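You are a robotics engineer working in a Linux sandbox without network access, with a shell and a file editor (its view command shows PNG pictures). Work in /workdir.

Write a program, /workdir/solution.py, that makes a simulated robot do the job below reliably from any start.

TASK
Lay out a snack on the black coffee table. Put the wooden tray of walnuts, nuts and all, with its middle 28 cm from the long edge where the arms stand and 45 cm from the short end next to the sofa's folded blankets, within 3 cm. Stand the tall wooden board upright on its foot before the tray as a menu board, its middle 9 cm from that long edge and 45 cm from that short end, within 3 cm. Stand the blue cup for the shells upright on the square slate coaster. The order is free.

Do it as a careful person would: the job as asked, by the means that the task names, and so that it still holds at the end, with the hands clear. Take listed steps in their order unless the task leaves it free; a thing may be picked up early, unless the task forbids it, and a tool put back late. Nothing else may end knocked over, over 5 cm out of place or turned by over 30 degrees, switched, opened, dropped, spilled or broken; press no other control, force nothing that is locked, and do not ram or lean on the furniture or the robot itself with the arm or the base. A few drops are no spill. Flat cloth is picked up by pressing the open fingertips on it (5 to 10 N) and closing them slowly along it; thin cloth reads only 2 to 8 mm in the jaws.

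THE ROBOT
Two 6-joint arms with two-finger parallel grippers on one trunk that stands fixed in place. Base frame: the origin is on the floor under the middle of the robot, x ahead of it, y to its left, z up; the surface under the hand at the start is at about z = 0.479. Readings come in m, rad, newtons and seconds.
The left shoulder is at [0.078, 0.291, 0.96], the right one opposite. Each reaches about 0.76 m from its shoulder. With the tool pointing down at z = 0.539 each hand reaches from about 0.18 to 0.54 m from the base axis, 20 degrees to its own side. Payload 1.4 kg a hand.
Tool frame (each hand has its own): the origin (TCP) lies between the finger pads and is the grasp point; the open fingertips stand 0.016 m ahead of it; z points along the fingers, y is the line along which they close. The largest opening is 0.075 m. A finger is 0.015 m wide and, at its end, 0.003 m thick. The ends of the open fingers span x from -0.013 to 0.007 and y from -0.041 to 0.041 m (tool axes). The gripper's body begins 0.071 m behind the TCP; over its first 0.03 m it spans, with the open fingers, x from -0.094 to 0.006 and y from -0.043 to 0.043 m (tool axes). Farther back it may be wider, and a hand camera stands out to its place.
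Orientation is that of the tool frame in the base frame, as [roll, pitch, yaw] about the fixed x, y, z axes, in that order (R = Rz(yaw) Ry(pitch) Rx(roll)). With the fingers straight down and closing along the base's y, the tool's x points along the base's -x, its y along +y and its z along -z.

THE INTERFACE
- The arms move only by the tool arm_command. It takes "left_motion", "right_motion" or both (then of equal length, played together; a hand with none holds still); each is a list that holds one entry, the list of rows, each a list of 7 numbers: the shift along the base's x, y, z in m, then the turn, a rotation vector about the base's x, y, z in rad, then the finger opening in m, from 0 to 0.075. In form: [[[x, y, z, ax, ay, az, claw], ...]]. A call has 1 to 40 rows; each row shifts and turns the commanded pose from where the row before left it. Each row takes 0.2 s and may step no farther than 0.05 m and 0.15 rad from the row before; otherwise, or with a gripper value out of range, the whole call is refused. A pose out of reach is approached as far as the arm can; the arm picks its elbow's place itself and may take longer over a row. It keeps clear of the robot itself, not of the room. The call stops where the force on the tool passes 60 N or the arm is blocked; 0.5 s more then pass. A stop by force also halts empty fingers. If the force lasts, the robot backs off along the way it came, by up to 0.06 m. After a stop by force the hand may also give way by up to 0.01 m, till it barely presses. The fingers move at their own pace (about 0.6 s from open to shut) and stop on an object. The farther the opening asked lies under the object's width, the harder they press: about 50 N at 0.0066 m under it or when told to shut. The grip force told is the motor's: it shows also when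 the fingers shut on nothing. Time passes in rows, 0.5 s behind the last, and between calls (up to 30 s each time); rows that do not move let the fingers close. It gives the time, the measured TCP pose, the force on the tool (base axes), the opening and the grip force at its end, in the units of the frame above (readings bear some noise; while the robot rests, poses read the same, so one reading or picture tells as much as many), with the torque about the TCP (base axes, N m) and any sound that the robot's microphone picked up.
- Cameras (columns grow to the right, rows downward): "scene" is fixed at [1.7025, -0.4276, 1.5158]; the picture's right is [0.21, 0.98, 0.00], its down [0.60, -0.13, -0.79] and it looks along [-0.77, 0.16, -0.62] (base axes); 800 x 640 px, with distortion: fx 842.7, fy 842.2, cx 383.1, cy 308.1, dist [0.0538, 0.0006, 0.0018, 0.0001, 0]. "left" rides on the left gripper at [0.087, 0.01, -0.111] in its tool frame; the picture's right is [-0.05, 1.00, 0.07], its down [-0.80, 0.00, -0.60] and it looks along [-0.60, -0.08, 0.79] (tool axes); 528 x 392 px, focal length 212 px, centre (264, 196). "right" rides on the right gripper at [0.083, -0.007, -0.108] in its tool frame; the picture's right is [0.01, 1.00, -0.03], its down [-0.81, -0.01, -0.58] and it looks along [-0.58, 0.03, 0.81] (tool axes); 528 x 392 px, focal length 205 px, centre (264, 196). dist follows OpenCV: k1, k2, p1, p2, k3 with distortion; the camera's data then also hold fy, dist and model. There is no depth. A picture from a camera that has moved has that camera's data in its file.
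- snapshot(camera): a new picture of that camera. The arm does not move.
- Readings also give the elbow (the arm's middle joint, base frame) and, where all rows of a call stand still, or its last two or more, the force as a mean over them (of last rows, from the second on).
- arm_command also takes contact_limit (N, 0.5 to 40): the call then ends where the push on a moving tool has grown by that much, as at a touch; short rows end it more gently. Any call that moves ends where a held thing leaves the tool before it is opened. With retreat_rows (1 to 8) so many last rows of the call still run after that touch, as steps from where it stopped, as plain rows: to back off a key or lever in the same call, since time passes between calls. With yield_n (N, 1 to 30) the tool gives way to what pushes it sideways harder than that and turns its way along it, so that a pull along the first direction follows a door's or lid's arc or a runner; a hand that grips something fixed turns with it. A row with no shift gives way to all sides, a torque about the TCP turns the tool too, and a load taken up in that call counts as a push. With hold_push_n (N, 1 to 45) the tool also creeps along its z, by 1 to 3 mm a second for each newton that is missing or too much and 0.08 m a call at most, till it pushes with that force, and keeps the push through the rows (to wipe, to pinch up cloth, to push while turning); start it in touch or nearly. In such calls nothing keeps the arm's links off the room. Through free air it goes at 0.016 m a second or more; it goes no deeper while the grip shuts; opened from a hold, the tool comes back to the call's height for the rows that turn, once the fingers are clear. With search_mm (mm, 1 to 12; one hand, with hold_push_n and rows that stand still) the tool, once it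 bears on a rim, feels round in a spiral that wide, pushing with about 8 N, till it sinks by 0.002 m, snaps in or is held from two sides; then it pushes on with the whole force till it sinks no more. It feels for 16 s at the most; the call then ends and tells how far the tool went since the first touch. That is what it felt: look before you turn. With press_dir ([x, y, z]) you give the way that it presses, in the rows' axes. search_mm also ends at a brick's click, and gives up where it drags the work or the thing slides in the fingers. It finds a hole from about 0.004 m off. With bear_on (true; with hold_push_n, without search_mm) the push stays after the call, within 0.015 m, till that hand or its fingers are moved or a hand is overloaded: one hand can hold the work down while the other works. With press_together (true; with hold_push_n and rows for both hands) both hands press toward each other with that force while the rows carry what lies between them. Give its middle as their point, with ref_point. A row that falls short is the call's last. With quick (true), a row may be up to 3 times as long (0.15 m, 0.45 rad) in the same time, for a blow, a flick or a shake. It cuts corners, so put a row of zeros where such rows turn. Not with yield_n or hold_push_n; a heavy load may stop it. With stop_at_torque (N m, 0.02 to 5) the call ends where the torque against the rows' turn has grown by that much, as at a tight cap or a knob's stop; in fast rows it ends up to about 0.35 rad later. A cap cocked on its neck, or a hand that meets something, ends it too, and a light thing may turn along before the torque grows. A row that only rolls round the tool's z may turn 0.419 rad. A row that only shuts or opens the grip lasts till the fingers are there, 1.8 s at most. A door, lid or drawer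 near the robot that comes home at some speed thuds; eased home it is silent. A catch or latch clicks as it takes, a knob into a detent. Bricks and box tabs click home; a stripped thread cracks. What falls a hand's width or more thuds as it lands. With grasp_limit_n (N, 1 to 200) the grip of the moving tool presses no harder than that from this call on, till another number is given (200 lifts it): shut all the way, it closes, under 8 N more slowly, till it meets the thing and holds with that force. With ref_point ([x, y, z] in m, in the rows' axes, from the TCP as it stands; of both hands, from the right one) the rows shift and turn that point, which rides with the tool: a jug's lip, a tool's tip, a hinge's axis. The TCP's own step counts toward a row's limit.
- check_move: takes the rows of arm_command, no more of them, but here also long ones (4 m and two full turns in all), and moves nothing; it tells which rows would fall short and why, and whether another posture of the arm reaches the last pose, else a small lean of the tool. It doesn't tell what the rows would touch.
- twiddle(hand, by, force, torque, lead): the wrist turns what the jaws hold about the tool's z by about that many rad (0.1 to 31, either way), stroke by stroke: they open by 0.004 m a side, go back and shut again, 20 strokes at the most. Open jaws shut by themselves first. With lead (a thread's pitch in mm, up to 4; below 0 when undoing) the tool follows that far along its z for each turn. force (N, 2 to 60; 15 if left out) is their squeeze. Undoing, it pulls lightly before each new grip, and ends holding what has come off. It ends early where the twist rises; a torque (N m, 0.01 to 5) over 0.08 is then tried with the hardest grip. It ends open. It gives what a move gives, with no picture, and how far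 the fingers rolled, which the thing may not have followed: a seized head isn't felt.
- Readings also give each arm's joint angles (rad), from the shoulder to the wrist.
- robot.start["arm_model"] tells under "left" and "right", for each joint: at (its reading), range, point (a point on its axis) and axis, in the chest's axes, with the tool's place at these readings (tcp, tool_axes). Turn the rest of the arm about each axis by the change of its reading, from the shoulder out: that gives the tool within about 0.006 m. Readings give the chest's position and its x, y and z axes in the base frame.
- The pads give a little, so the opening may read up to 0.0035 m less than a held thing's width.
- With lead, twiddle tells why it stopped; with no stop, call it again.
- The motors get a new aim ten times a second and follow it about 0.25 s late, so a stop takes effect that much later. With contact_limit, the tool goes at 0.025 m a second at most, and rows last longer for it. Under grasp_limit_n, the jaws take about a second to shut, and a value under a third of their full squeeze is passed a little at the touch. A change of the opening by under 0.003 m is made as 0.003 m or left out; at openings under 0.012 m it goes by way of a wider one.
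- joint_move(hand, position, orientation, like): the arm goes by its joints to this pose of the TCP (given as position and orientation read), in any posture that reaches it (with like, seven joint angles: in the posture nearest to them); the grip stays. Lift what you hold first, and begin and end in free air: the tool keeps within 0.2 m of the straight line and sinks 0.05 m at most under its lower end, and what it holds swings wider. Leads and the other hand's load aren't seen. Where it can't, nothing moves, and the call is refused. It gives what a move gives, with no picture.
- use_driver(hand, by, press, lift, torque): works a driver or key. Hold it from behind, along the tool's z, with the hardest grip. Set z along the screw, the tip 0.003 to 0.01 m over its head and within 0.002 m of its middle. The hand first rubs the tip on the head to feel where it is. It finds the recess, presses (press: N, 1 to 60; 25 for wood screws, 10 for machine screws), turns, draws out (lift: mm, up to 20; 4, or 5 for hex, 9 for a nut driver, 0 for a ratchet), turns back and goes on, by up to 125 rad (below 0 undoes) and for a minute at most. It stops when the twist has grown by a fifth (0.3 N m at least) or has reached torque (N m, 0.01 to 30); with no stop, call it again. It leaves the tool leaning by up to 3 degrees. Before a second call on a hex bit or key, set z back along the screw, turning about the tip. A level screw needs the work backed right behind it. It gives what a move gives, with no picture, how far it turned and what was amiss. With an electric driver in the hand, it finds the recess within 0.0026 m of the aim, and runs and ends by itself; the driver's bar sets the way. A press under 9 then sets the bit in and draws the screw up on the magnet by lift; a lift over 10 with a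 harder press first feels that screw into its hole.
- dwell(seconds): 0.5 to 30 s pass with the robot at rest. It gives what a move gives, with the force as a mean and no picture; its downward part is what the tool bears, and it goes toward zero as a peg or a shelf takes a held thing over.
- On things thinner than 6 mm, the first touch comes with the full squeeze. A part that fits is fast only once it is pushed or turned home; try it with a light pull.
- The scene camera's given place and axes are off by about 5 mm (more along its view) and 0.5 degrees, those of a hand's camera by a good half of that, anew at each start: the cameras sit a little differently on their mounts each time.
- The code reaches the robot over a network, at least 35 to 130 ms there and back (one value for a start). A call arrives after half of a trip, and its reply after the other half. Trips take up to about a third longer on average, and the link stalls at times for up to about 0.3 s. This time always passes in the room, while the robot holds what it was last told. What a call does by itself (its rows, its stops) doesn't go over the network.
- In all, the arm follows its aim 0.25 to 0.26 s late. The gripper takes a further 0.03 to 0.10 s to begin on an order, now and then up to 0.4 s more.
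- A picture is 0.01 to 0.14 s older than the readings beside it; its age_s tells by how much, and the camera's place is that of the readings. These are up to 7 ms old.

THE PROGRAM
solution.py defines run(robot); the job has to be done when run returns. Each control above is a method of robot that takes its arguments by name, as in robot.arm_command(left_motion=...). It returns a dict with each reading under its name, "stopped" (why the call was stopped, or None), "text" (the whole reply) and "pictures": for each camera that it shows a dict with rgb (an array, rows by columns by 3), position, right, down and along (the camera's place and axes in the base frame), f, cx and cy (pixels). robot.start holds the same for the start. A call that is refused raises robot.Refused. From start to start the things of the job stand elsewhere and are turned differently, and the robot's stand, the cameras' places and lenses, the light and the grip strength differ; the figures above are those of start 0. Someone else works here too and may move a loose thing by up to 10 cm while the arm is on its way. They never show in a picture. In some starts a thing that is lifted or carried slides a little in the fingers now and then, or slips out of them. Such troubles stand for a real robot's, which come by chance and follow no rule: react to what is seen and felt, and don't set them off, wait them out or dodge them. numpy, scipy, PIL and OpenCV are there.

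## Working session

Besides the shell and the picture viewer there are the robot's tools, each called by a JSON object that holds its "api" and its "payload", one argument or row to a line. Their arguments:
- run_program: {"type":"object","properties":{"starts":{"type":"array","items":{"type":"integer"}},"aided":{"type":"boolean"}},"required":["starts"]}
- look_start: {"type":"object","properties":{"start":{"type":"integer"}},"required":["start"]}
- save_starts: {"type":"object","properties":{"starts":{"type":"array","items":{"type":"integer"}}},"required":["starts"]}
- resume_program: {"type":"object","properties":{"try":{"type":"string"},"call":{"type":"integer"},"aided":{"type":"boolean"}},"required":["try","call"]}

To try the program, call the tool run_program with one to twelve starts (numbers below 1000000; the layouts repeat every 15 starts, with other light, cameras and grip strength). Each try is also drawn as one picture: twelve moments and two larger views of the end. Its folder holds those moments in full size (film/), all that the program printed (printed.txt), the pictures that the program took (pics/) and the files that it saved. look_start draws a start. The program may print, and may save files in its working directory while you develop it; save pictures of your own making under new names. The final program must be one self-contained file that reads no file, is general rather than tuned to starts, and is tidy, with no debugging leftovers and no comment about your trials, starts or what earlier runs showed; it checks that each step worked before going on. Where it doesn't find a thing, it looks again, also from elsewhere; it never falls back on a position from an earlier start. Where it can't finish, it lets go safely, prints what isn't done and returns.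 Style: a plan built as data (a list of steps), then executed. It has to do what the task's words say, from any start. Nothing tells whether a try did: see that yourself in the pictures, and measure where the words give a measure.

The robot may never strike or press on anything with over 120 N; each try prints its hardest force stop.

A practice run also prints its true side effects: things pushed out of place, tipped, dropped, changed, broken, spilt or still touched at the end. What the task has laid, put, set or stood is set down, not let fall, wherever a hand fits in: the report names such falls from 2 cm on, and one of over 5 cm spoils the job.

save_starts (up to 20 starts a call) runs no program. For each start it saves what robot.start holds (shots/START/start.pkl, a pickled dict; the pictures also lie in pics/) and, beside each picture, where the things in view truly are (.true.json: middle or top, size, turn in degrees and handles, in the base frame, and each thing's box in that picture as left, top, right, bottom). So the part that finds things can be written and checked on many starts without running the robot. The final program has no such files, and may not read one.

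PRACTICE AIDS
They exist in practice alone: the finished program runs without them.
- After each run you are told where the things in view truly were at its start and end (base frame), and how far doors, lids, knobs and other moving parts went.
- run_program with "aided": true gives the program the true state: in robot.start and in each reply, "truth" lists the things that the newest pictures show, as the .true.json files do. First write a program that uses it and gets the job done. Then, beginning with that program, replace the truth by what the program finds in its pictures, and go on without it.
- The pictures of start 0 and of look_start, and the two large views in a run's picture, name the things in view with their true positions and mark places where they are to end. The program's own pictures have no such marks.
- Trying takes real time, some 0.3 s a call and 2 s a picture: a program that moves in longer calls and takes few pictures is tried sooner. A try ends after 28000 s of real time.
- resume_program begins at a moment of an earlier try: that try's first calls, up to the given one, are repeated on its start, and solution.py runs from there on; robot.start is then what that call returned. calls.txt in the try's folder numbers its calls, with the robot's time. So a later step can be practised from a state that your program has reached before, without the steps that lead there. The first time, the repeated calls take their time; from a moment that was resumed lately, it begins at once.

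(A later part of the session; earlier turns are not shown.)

```bash
cd /workdir; cat dev/p5_room.py dev/p6_plan.py
```

```text
# ---------------------------------------------------------------- what is where

class Room:
    """The table and the things on it as last seen, in the frame of the levelled scene camera."""

    def __init__(self, robot, arms):
        self.robot, self.arms = robot, arms
        self.table, self.levelling = None, Pose()
        self.things = {}
        self.sizes = {}

    def others(self, *names):
        return [thing for name, thing in self.things.items() if name not in names]

    def moved(self, things):
        """The names of those of these earlier sightings that no longer hold."""
        return [thing.name for thing in things
                if self.things.get(thing.name, thing).pose.gap(thing.pose)[0] > 0.02]

    def alone(self, view, name):
        """The view without the things that could hide or be taken for the named one."""
        return view.without([solid for thing in self.others(name, "coaster") for solid in thing.solids()])

    def standing(self, name, pose):
        """The pose of a thing that stands upright at this place: on the table, or the cup on the coaster."""
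        height, coaster = self.table.pos[2], self.things.get("coaster")
        if name == "cup" and coaster and length((pose.pos - coaster.pose.pos)[:2]) < coaster.size[0] / 2:
            height += coaster.size[2]
        return Pose.level(*pose.pos[:2], height, pose.yaw)

    def overview(self):
        view = View(self.robot.snapshot(camera="scene")["pictures"]["scene"]).moved(self.levelling)
        return view.without([solid for arm in self.arms for solid in arm.solids(own_camera=False)])

    def find_table(self):
        """Looks for the table, if need be again with an arm drawn elsewhere."""
        for arm in (None, None, *self.arms):
            if arm:
                arm.swing(100 * DEG * np.sign(arm.hub[1]))
            view = self.overview()
            found = find_table(view)
            if found:
                self.table, levelled = found
                self.levelling = levelled.pose @ view.pose.inverse()
                self.review(levelled, measure=True)
                return
        raise Trouble("the table is not to be seen")

    def review(self, view, measure=False, held=None):
        """Checks that each thing is where it was and searches for those that are not."""
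        for thing in self.others(held):
            own = self.alone(view, thing.name)
            if share_in_sight(own, thing) < 0.3:
                continue
            seen = fit_thing(own, thing.at(self.standing(thing.name, thing.pose)))
            if seen.evidence < min(0.33, 0.7 * thing.evidence):
                dbg('lost', thing.name, seen.evidence, thing.evidence) #DBG
                del self.things[thing.name]
            elif measure or seen.pose.gap(thing.pose)[0] > 0.008:
                self.things[thing.name] = thing.at(seen.pose)
        self.search(view)
        dbg_view('review', view, self) #DBG

    def search(self, view):
        for name in KINDS:
            if name not in self.things:
                thing = find_thing(self.alone(view, name), self.table, name)
                if thing:
                    thing = replace(thing, size=self.sizes.setdefault(name, thing.size))
                    self.things[name] = fit_thing(self.alone(view, name), thing)
                    dbg('found', name, self.table.inverse()(thing.pose.pos) * 1000, thing.size * 1000, thing.evidence) #DBG

    def survey(self, needed):
        """With the arms out of the way, measures everything; the hands look for what is missing."""
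        for arm in self.arms:
            arm.park()
        self.review(self.overview(), measure=True)
        for arm, bearing in itertools.product(self.arms, (-25 * DEG, 10 * DEG)):
            if all(name in self.things for name in needed):
                return
            bearing *= np.sign(arm.hub[1])
            arm.swing(bearing, Pose(arm.aloft(bearing).pos, pointing(bearing, 0)))
            self.search(self.locate(arm))
            arm.park()
            self.search(self.overview())
        self.expect(needed)

    def expect(self, names):
        for name in names:
            if name not in self.things:
                raise Trouble(f"the {name} is not to be seen standing on the table")

    def locate(self, arm, view=None, held=None, roughly_known=False):
        """Finds where the hand truly is from its picture of the table, and gives that picture."""
        view = view or arm.look()
        tool = view.pose @ arm.mount.inverse()
        read = arm.reading(tool)
        around = view.without(self.things[held].solids()) if held else view
        marks = [thing for thing in self.others(held) if (view.pose.inverse()(thing.corners())[:, 2] > 0.01).all()]
        table_corners, table_edges = table_model()
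        groups = [self.table(table_corners)] + [thing.corners() for thing in marks]
        corners, firsts = np.vstack(groups), np.cumsum([len(group) for group in groups])

        def fit(guess, spread, reaches):
            def motion(x):
                return nudge(x, guess.pos) @ guess @ tool.inverse()

            def edges_at(x):
                moved = view.moved(motion(x))
                return table_edges + [edge for thing, first in zip(marks, firsts) for edge in thing.edges(moved, first)]

            x, evidence, _ = fit_edges(around, lambda x: motion(x).inverse()(corners), edges_at,
                                       np.repeat(spread, 3), reaches)
            return evidence, motion(x) @ tool

        if roughly_known:
            fits = [fit(tool, (0.004, 0.02), reaches) for reaches in ((8, 4, 2, 2), (18, 9, 4, 2, 2))]
        else:
            fits = [fit(guess, (0.008, 0.06), reaches) for guess in (tool, read)
                    for reaches in ((30, 20, 12, 6, 3, 2), (14, 8, 4, 2))]
        evidence, true = max(fits, key=lambda pair: pair[0])
        error = np.r_[true.pos - read.pos, turn_vector(true.rot @ read.rot.T)]
        if evidence > 0.17 and length(error[:3]) < 0.05 and length(error[3:]) < 12 * DEG:
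            arm.error = error
            view.pose = true @ arm.mount
        dbg_view('loc', view, self); dbg('  loc', error[:3] * 1000, error[3:] / DEG, np.array([100 * f[0] for f in fits])) #DBG
        return view

# ---------------------------------------------------------------- planning a transfer

@dataclass(frozen=True)
class Handling:
    opening: float      # of the fingers on the way in and out
    widths: tuple       # the openings that a sound hold may read
    weight: float       # roughly, in N
    depth: float        # of the grasp point under the thing's top
    wobble: float       # by how much it may come to lean in the fingers between two looks
    tip: float = 0.0    # by how much it may be tipped where an upright hand would not reach


HANDLING = {
    "tray": Handling(0.021, (0.002, 0.012), 5.0, 0.004, 0.06, tip=11 * DEG),
    "cup": Handling(0.034, (0.002, 0.018), 3.0, 0.008, 0.06),
    "board": Handling(0.065, (0.012, 0.03), 9.0, 0.024, 0.02),
}
HOVER = 0.09            # from where the hand takes its first look
CARRY_HEIGHT = 0.018
REGRASP_COST = 6.0


@dataclass
class Grasp:
    arm: Arm
    pose: Pose          # of the tool, in the thing's frame
    cost: float

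    def is_like(self, other):
        return self.arm is other.arm and self.pose.rot[:, 1] @ other.pose.rot[:, 1] > np.cos(30 * DEG)


def grasp_poses(thing):
    """Ways to pinch the thing from above: (tool pose in its frame, cost)."""
    height = thing.size[2] - HANDLING[thing.name].depth

    def pinch(heading, aside, back, pitch, lean=0.0):
        place = turn(UP * heading) @ (-back, aside, height)
        return Pose(place, turn(UP * heading) @ turn((lean, 0, 0)) @ pointing(0, pitch * DEG))

    if thing.name == "tray":
        for quarter, side, pitch in itertools.product(range(4), (-1, 1), (-8, 2, 12, 20, 26, 32)):
            rim = (thing.size[1 - quarter % 2] - TRAY_WALL) / 2
            yield pinch(quarter * np.pi / 2, side * rim, 0.003, pitch), 10 * (1 - quarter % 2) + ((pitch - 12) / 20) ** 2
    elif thing.name == "cup":
        rim = (CUP_PROFILE[-1][0] + CUP_MOUTH) / 2 * thing.size[0]
        for heading, side in itertools.product(np.arange(0, 360, 20) * DEG, (-1, 1)):
            yield pinch(heading, side * rim, 0.004, 14, side * 3 * DEG), 0.0
    else:
        for heading, pitch in itertools.product((-np.pi / 2, np.pi / 2), (-8, 2, 12, 22, 32, 42)):
            yield pinch(heading, 0, 0.003, pitch), ((pitch - 12) / 20) ** 2


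def crowding(clearance, wanted, needed):
    """A cost that rises as the clearance falls below what is wanted; endless below what is needed."""
    return np.inf if clearance < needed else 3 * ramp(clearance, wanted, needed) ** 2


class Planner:
    """Chooses the hand, the grasp, the place and the path for moving one thing."""

    def __init__(self, room, name, ignoring=None):
        self.room, self.thing = room, room.things[name]
        self.obstacles = room.others(name, ignoring)
        self.handling = HANDLING[name]

    def arm_cost(self, arm, tool):
        read = arm.reading(tool)
        leeway, _ = arm.posture(read)
        if leeway < 0.003 and (leeway < -0.05 or arm.posture(arm.leaning(read, self.handling.tip))[0] < 0.003):
            return np.inf
        cost = 2 * ramp(leeway, 0.06, 0.01) ** 2 + 150 * max(0.01 - leeway, 0)
        balls = arm.bulk(tool, self.handling.opening)
        gaps = [(balls[:-2, 2] - balls[:-2, 3]).min() - self.room.table.pos[2]]
        for thing in self.obstacles:
            if thing.name == "box":     # small things lie on its lid and stick out
                thing = replace(thing, size=thing.size + (0.04, 0.02, 0.02))
            if thing.name != "coaster":
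                gaps.append((thing.distance(balls[:, :3]) - balls[:, 3]).min())
        return cost + crowding(min(gaps), 0.035, 0.004)

    def grasp_cost(self, grasp, place):
        """The cost of having the hand at the thing in this place, and of its way there."""
        arm, tool = grasp.arm, place @ grasp.pose
        cost = self.arm_cost(arm, tool)
        if cost < np.inf:
            hover, aloft = tool.shifted(UP * HOVER), arm.aloft(arm.bearing(tool))
            cost += 0.3 * sum(self.arm_cost(arm, hover.toward(aloft, share)) for share in (0, 0.3, 0.6))
            cost += 0.1 * hover.gap(aloft)[1] ** 2
        return cost

    def place_cost(self, place):
        points = place(self.thing.footprint()) + UP * 0.003
        gaps = [thing.distance(points).min() for thing in self.obstacles
                if thing.pose.pos[2] + thing.size[2] > place.pos[2] + 0.003]
        return crowding(min(gaps, default=1.0), 0.022, 0.002)

    def stopovers(self, goal):
        """Places on the way at which the thing could change hands."""
        table = self.room.table
        first, last = table.inverse() @ self.thing.pose, table.inverse() @ goal
        for u, share in itertools.product((-0.2, -0.16, -0.12), (0.3, 0.5, 0.65, 0.8, 0.95)):
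            v = first.pos[1] + share * (last.pos[1] - first.pos[1])
            yield table @ Pose.level(u, v, 0, first.yaw + wrap(last.yaw - first.yaw, np.pi)), 0.0

    def transfer(self, goals, failed=()):
        """The best grasp for the way to one of the (pose, cost) goals, if it can be unlike the failed ones.

        Gives the grasp, the place to go to and whether that is only a stopover; or None.
        """
        grasps = [Grasp(arm, pose, cost) for arm in self.room.arms for pose, cost in grasp_poses(self.thing)]
        own = np.array([grasp.cost + sum(map(grasp.is_like, failed)) for grasp in grasps])

        def costs(places, among):
            table = np.full((len(places), len(grasps)), np.inf)
            for row, (place, cost) in zip(table, places):
                cost += self.place_cost(place)
                if cost < np.inf:
                    row[among] = [cost + self.grasp_cost(grasps[k], place) for k in np.flatnonzero(among)]
            return table

        taking = own + [self.grasp_cost(grasp, self.thing.pose) for grasp in grasps]
        leaving = costs(goals, own < np.inf)
        direct = taking + leaving
        goal, k = np.unravel_index(direct.argmin(), direct.shape)
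        dbg('direct', direct.min(), grasps[k].arm.side, goals[goal][1]) #DBG
        if direct.min() > REGRASP_COST:
            finishing = own + leaving.min(0)
            stopovers = list(self.stopovers(goals[0][0]))
            pausing = costs(stopovers, np.minimum(taking, finishing) < np.inf)
            total = (taking + pausing).min(1) + (finishing + pausing).min(1) + REGRASP_COST
            dbg('stopover', total.min()) #DBG
            if total.min() < direct.min():
                stop = total.argmin()
                return grasps[(taking + pausing[stop]).argmin()], stopovers[stop][0], True
        return (grasps[k], goals[goal][0], False) if direct.min() < np.inf else None

    def path(self, arm, grasp_pose, goal):
        """Level poses at carrying height from the thing's place to the goal: into a lane, along it, and out."""
        table = self.room.table
        first, last = (np.array([*pose.pos[:2], pose.yaw])
                       for pose in (table.inverse() @ self.thing.pose, table.inverse() @ goal))
        bearings = [arm.bearing(pose @ grasp_pose) for pose in (self.thing.pose, goal)]
        rolls = [wrap((pose @ grasp_pose).yaw + np.pi - bearing) for pose, bearing in zip((self.thing.pose, goal), bearings)]
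        swing = np.diff(rolls)[0] + np.diff(bearings)[0]        # the way round that the wrist can go
        last[2] = first[2] + swing + wrap(last[2] - first[2] - swing)

        routes = []
        for lane, detour, share, early in itertools.product((first[0], last[0], *np.arange(-0.28, -0.09, 0.02)),
                                                            (0, -0.05, 0.05, 0.1), (0, 0.5, 0.8, 1), (0, 1)):
            entry = first[1] + detour
            routes.append([first, (lane, entry, (first, last)[early][2]),
                           (lane, entry + share * (last[1] - entry), last[2]), last])
        routes = np.array(routes)
        legs = length(np.diff(routes, axis=1) * (1, 1, 0.1))
        u, v, yaw = np.moveaxis(np.linspace(routes[:, :-1], routes[:, 1:], 10, axis=2), -1, 0)[..., None]
        x, y, _ = self.thing.footprint().T
        points = np.stack(np.broadcast_arrays(u + x * np.cos(yaw) - y * np.sin(yaw),
                                              v + x * np.sin(yaw) + y * np.cos(yaw), 0.003), -1)
        risk = ramp(points[..., 1].max(-1), TABLE_HALF[1] - 0.02, TABLE_HALF[1] + 0.08) ** 2
        risk += ramp(points[..., 0].max(-1), 0.0, 0.12) ** 2
        for thing in self.obstacles:
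            near = (3 * ramp(thing.distance(table(points)).min(-1), 0.04, -0.08)) ** 2
            risk += near * (0.01 if thing.name == "coaster" else 1.0)
        costs = (legs * (1 + 30 * risk.mean(-1)) + 0.01 * (legs > 0)).sum(1)

        def poses(route):
            return [table @ Pose.level(u, v, CARRY_HEIGHT + (goal.pos[2] - table.pos[2]) / 2, yaw) for u, v, yaw in route]

        def full_cost(k):
            on_the_way = np.linspace(routes[k, :-1], routes[k, 1:], 3)[1:].reshape(-1, 3)
            return costs[k] + 0.02 * sum(min(self.arm_cost(arm, pose @ grasp_pose), 50) for pose in poses(on_the_way))

        best = min(np.argsort(costs)[:30], key=full_cost)
        dbg('route', np.round(routes[best] * (1000, 1000, 1 / DEG)).tolist(), costs[best], full_cost(best)) #DBG
        return poses(routes[best, 1:][np.r_[legs[best, :2] > 0.005, True]])
```

```bash
cd /workdir; cat dev/p7_do.py dev/debug.py
```

```text
# ---------------------------------------------------------------- carrying a transfer out

class Transfer:
    """One hand takes one thing, carries it low over the table and sets it down."""

    def __init__(self, room, name, grasp, place, onto=None):
        """The place moves along with the thing named by `onto`, if any."""
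        self.room, self.name, self.handling = room, name, HANDLING[name]
        self.arm, self.grasp = grasp.arm, grasp.pose
        self.place, self.onto = place, onto

    @property
    def thing(self):
        return self.room.things[self.name]

    def goal(self):
        if not self.onto:
            return self.place
        self.room.expect([self.onto])
        return Pose(self.room.things[self.onto].top, self.place.rot)

    def run(self):
        try:
            self.approach()
            self.take()
            self.carry()
            self.set_down(self.goal())
        finally:
            self.withdraw()

    def sight(self, roughly_known):
        """Measures the standing thing from the hand, and gives the picture."""
        expected = self.thing
        view = self.room.locate(self.arm, roughly_known=roughly_known)
        seen = fit_thing(view, expected, shift=(0.01, 0.01, 0.001), resize=True, reaches=(20, 12, 6, 3, 2))
        dbg_view('sight', view, self.room, seen); dbg('  sight', (seen.pose.pos - expected.pose.pos) * 1000, seen.evidence) #DBG
        if seen.evidence < 0.27 or seen.pose.gap(expected.pose)[0] > 0.025:
            raise Trouble(f"the {self.name} is not under the hand")
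        self.room.things[self.name] = replace(seen, evidence=expected.evidence)
        return view

    def approach(self):
        arm, room, around, expected = self.arm, self.room, self.room.others(), self.thing
        hover = (self.thing.pose @ self.grasp).shifted(UP * HOVER)
        arm.opening, arm.may_lean = self.handling.opening, self.handling.tip
        arm.swing(arm.bearing(hover), hover)
        room.review(room.overview())
        room.expect([self.name])
        for name in room.moved(around):
            raise Trouble(f"the {name} has been moved")
        room.things[self.name] = expected
        view = self.sight(roughly_known=False)
        if self.name == "tray":
            self.avoid_nuts(find_nuts(view, self.thing))

        above = UP * (self.handling.depth + 0.025)
        arm.edge_to((self.thing.pose @ self.grasp).shifted(above + UP * 0.012), speed=0.07)
        self.sight(roughly_known=True)
        aim = self.thing.pose @ self.grasp
        arm.edge_to(aim.shifted(above))
        arm.settle(aim.shifted(above), within=0.0025)
        if length((arm.tool.pos - aim.pos)[:2]) > self.handling.opening / 3:
            raise Trouble(f"the hand does not get over the {self.name}")

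    def avoid_nuts(self, nuts):
        """Slides the grasp along the rim to where the inner finger has the most room."""
        closing = self.grasp.rot[:, 1]
        along = np.cross(UP, closing)
        finger = self.grasp((-0.003, -np.sign(self.grasp.pos @ closing) * 0.012, 0.006))

        def merit(shift):
            places = finger + np.outer(shift + np.array([-0.008, 0, 0.008]), along)
            return length((nuts[:, None] - places)[..., :2]).min(initial=NUT_RADIUS + 0.008) - 0.25 * abs(shift)

        shift = max(np.arange(-0.026, 0.027, 0.002), key=merit)
        dbg('  nuts', len(nuts), shift, merit(shift) * 1000) #DBG
        self.grasp = self.grasp.shifted(shift * along)

    def take(self):
        arm, aim = self.arm, self.thing.pose @ self.grasp
        arm.edge_to(aim, contact_limit=22)
        if arm.tool.pos[2] - aim.pos[2] > 0.003:
            arm.edge_to(aim, contact_limit=22)
        dbg('  miss', (arm.tool.pos - aim.pos) * 1000) #DBG
        if arm.tool.pos[2] - aim.pos[2] > 0.007:
            raise Trouble(f"the fingers do not get down on the {self.name}")
        arm.grip(0.0)
        dbg_truth('shut', self) #DBG
        self.check_hold()

        # The fingers centre the wall between them; along it the hold is where they closed.
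        miss = self.grasp.inverse()(self.thing.pose.inverse()(arm.tool.pos))
        self.grasp = self.grasp @ Pose(miss * (1, 0, 1))
        lifted = (self.thing.pose @ self.grasp).shifted(UP * CARRY_HEIGHT)
        arm.load_at = self.grasp.inverse()(UP * self.thing.size[2] / 2)
        arm.load = self.handling.weight
        for _ in range(3):
            arm.move(lifted, speed=0.04)
            lack = lifted.pos[2] - arm.tool.pos[2]
            dbg('  lift', arm.load, (arm.tool.pos - lifted.pos) * 1000, turn_vector(arm.tool.rot @ lifted.rot.T) / DEG) #DBG
            if abs(lack) < 0.005:
                break
            arm.load = float(np.clip(arm.load - 0.7 * lack / arm.sag(lifted)[2], 0.5, 2 * self.handling.weight + 3))

    def check_hold(self):
        low, high = self.handling.widths
        if not low < self.arm.width < high:
            raise Trouble(f"the fingers do not hold the {self.name}")

    def follow_hand(self):
        self.room.things[self.name] = self.thing.at(self.arm.tool @ self.grasp.inverse())

    def watch(self):
        """Measures where the hand is and how the thing sits in the fingers."""
        room, arm = self.room, self.arm
        self.check_hold()
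        self.follow_hand()
        room.review(room.overview(), held=self.name)
        view = room.locate(arm, held=self.name, roughly_known=True)
        self.follow_hand()
        seen = max((fit_thing(view, self.thing.at(self.thing.pose.shifted(-UP * slide)), shift=(0.003,) * 3,
                              lean=self.handling.wobble, yaw=0.05, reaches=(20, 10, 5, 3, 2))
                    for slide in (0, 0.006, 0.012)), key=lambda fit: fit.evidence - 4 * fit.pose.gap(self.thing.pose)[0])
        dbg_view('held', view, room, seen); dbg('  held', (seen.pose.pos - self.thing.pose.pos) * 1000, turn_vector(seen.pose.rot @ self.thing.pose.rot.T) / DEG, seen.evidence) #DBG
        if seen.evidence > 0.25:
            self.grasp = seen.pose.inverse() @ arm.tool
            self.follow_hand()
        if self.onto in room.things:
            base = room.things[self.onto]
            seen = fit_thing(view.without(self.thing.solids()), base, shift=(0.005, 0.005, 0), yaw=0.03, reaches=(16, 8, 4, 2))
            dbg('  base', (seen.pose.pos - base.pose.pos) * 1000, seen.evidence) #DBG
            if seen.evidence > 0.3:
                room.things[self.onto] = base.at(seen.pose)
        dbg_truth('watch', self) #DBG

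    def carry(self):
        """Goes toward the goal a stretch at a time, looking again after each."""
        arm, room = self.arm, self.room
        path, around = [], []
        for _ in range(14):
            self.watch()
            pose, end = self.thing.pose, self.goal()
            if length((pose.pos - end.pos)[:2]) < 0.018 and abs(wrap(pose.yaw - end.yaw)) < 8 * DEG:
                return
            if not path or room.moved(around):
                path, around = Planner(room, self.name).path(arm, self.grasp, end), room.others(self.name)
            level = Pose.level(*pose.pos[:2], path[0].pos[2], pose.yaw)
            if pose.tilt > 4 * DEG or abs(pose.pos[2] - level.pos[2]) > 0.009:
                arm.settle(level @ self.grasp, within=0.005, tries=2)
            distance, angle = level.gap(path[0])
            stretches = np.ceil(max(distance / 0.2, angle / (60 * DEG), 0.1))
            there = path.pop(0) if stretches == 1 else level.toward(path[0], 1 / stretches)
            arm.glide([level.toward(there, share) @ self.grasp for share in np.linspace(0, 1, 7)[1:]], speed=0.06)
        raise Trouble(f"the {self.name} does not get to its place")

    def set_down(self, place):
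        """Lowers the thing, hands its weight over to what is under it and feels that it is borne."""
        arm, aim = self.arm, place @ self.grasp
        arm.edge_to(aim.shifted(UP * 0.008), speed=0.03)
        arm.settle(aim.shifted(UP * 0.007), within=0.003)
        dbg_truth('low', self) #DBG
        arm.edge_to(aim, speed=0.02)
        arm.load = 0.0
        arm.move(aim.shifted(-UP * 0.003), speed=0.03)
        for _ in range(6):
            height = arm.tool.pos[2]
            arm.edge_to(Pose((*arm.tool.pos[:2], height - 0.004), arm.tool.rot), speed=0.02)
            dbg('  feel', (arm.tool.pos - aim.pos) * 1000, (height - arm.tool.pos[2]) * 1000, arm.reply[arm.side + '_ft_force']) #DBG
            if height - arm.tool.pos[2] < 0.002:
                break
        arm.move(Pose(arm.tool.pos - UP * 0.002, aim.rot), speed=0.03)
        dbg_truth('set', self) #DBG
        self.follow_hand()
        arm.grip(self.handling.opening)

    def withdraw(self):
        """Leaves the thing standing, wherever it has got to, and takes the hand away."""
        arm, table = self.arm, self.room.table
        if not arm.opening:
            self.follow_hand()
            if arm.load and arm.width > self.handling.widths[0]:
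                with contextlib.suppress(Trouble):
                    self.set_down(Pose.level(*self.thing.pose.pos[:2], table.pos[2], self.thing.pose.yaw))
            arm.load = 0.0
            arm.grip(self.handling.opening)
        if self.name in self.room.things:
            pose = self.thing.pose
            self.room.things[self.name] = self.thing.at(self.room.standing(self.name, pose))
        arm.rise(table.pos[2] + self.room.sizes[self.name][2] + HOVER)
        dbg_truth('free', self) #DBG
        arm.park()


# ---------------------------------------------------------------- the job

@dataclass(frozen=True)
class Step:
    """Where one thing is to stand: on another one, or by its middle's distances from the table's edges."""
    name: str
    onto: str = None
    from_edge: float = 0.0      # the long edge where the arms stand
    from_end: float = 0.0       # the short end next to the blankets
    turns: tuple = ((0, 0.0),)  # (degrees against the table, cost)
    within: float = 0.022
    leeway: float = 0.012       # by how much the aim may give way to reach and to neighbours

    @property
    def needs(self):
        return [name for name in (self.name, self.onto) if name]

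    def middle(self, room):
        if self.onto:
            return room.things[self.onto].top
        u, v = TABLE_HALF + LEG_OVERHANG
        return room.table((self.from_edge - u, v - self.from_end, 0))

    def goals(self, room):
        """The (pose, cost) pairs that would do, the best first."""
        middle, thing = self.middle(room), room.things[self.name]
        yaw = room.table.yaw if thing.kind.period else thing.pose.yaw
        shifts = [(np.zeros(3), 0.0)]
        if not self.onto:
            shifts += [(room.table.rot @ shift, 1.0) for shift in ring(self.leeway, 0, 8)]
        return [(Pose.level(*(middle + shift), yaw + degrees * DEG), cost + extra)
                for shift, extra in shifts for degrees, cost in self.turns]

    def miss(self, room):
        return length((room.things[self.name].pose.pos - self.middle(room))[:2])

    def done(self, room):
        return all(name in room.things for name in self.needs) and self.miss(room) < self.within


def either_way(*turns):
    return tuple((degrees + half, cost) for degrees, cost in turns for half in (0, 180))


PLAN = [
    Step("tray", from_edge=0.28, from_end=0.45, turns=either_way((0, 0), (-10, 2), (10, 2))),
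    Step("cup", onto="coaster", within=0.016, turns=((0, 0), (-30, 0.3), (30, 0.3), (-60, 1), (60, 1))),
    Step("board", from_edge=0.09, from_end=0.45, turns=either_way((0, 0), (-30, 5), (30, 5), (-60, 8), (60, 8))),
]
OUT_OF_THE_WAY = [      # for a thing that blocks the step of another
    Step("board", from_edge=0.15, from_end=0.13, turns=either_way((90, 0), (0, 1)), leeway=0.04),
    Step("cup", from_edge=0.08, from_end=0.82, turns=((0, 0), (-40, 0.3), (40, 0.3)), leeway=0.02),
]
ATTEMPTS = 7
ROUNDS = 3


def next_transfer(room, step, failed):
    """What to move next for the step: (step served, grasp, place, whether it is only a stopover)."""
    choice = Planner(room, step.name).transfer(step.goals(room), failed)
    if choice:
        return step, *choice
    for aside in OUT_OF_THE_WAY:
        if (aside.name != step.name and aside.name in room.things
                and Planner(room, step.name, ignoring=aside.name).transfer(step.goals(room))):
            choice = Planner(room, aside.name).transfer(aside.goals(room))
            if choice:
                return aside, *choice
    return None


def carry_out(room, step):
    """Works on a step until the cameras show it done or the attempts are used up."""
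    failed = []
    for _ in range(ATTEMPTS):
        room.survey(step.needs)
        dbg('STEP', step.name, 'miss', step.miss(room) * 1000) #DBG
        if step.done(room):
            return
        choice = next_transfer(room, step, failed)
        if not choice:
            raise Trouble(f"no hand has a clear way to move the {step.name}")
        served, grasp, place, stopover = choice
        dbg(' plan', served.name, grasp.arm.side, room.table.inverse()(place.pos) * 1000, stopover, grasp.pose.pos * 1000, 180 - grasp.pose.tilt / DEG, [int(grasp.arm.posture(grasp.arm.reading(p @ grasp.pose))[0] * 1000) for p in (room.things[served.name].pose, place)]) #DBG
        try:
            Transfer(room, served.name, grasp, place, None if stopover else served.onto).run()
        except Trouble as trouble:
            print(f"{served.name}: {trouble}; looking again")
            failed.append(grasp)


def run(robot):
    arms = [Arm(robot, "right"), Arm(robot, "left")]
    room = Room(robot, arms)
    try:
        for arm in arms:
            arm.rise(TRAVEL_HEIGHT - 0.04)
            arm.park()
        room.find_table()
        for arm in arms:
            room.locate(arm, arm.first_view)
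        for _ in range(ROUNDS):
            for step in PLAN:
                try:
                    carry_out(room, step)
                except Trouble as trouble:
                    print(f"{step.name}: {trouble}")
            room.survey([])
            if all(step.done(room) for step in PLAN):
                break
    except (Trouble, robot.Refused) as trouble:
        print(f"stopping: {trouble}")
    for step in PLAN:
        if step.done(room):
            print(f"{step.name}: done, {1000 * step.miss(room):.0f} mm from its mark")
        else:
            print(f"{step.name}: NOT done")
    dbg_end(robot) #DBG


# ---- debug
import pickle
np.set_printoptions(precision=1,suppress=True,linewidth=200)
_N={'tray':'nut tray','board':'bread board on its foot','cup':'stoneware cup','coaster':'slate coaster'}
_cnt=[0]; _last=[]
def dbg(*a):
    with open('dbg.txt','a') as f: f.write(' '.join('%.3g'%x if isinstance(x,(float,np.floating)) else str(x) for x in a)+(' V%s'%_last if _last else '')+'\n')
    _last.clear()
_print=print
def print(*a): _print(*a); dbg('##',*a)
def dbg_view(tag,v,room,thing=None):
    _cnt[0]+=1
    with open('views.pkl','ab') as f:
        pickle.dump((_cnt[0],tag,int(v.rgb.astype(int).sum()),(v.pose.pos,v.pose.rot),np.packbits(v.free>0),(room.table.pos,room.table.rot),[(t.name,t.pose.pos,t.pose.rot,t.size) for t in room.things.values()],thing and (thing.name,thing.pose.pos,thing.pose.rot,thing.size)),f)
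    if thing or tag=='review': _last.append(_cnt[0])
def dbg_truth(tag,tr):
    arm=tr.arm; t=tr.room.things.get(tr.name); s=''
    if t is not None:
        p=arm.tool@tr.grasp.inverse() if not arm.opening else t.pose
        s='est %s tilt %.1f'%(1000*tr.room.table.inverse()(p(UP*t.size[2]/2)),p.tilt/DEG)
    if 'truth' in arm.robot.start:
        T=[x for x in arm.robot.start['truth'] if x['name']=='coffee table top'][0]; T=Pose.level(*T['top'],(T['yaw']+90)*DEG)
        for x in arm.robot.snapshot(camera=arm.side)['truth']:
            if x['name']==_N[tr.name]: s+=' TRUE %s tilt %s low %.0f'%(1000*T.inverse()(x['centre']),x['tilt'],1000*(x['foot_top_z'][0]-T.pos[2]))
    dbg('  *',tag,'t',arm.reply['clock'],'w',arm.width*1000,s)
def dbg_end(robot):
    robot.snapshot(camera='scene')

def dbg_call(arm,rows,reply):
    c=arm.command
    for r in rows: c=Pose(c.pos+r[:3],turn(r[3:6])@c.rot)
    with open('moves.txt','a') as f:
        f.write('%.1f %s n%d read-cmd %s %s lee %.0f F %s w %.1f | %s\n'%(reply['clock'],arm.side,len(rows),(arm.read.pos-c.pos)*1000,turn_vector(arm.read.rot@c.rot.T)/DEG,arm.posture(c)[0]*1000,reply[arm.side+'_ft_force'],arm.width*1000,reply['text'].split('clock')[0].replace('\n',' ')))
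    with open('texts.txt','a') as f: f.write(reply['text']+'\n\n')
```

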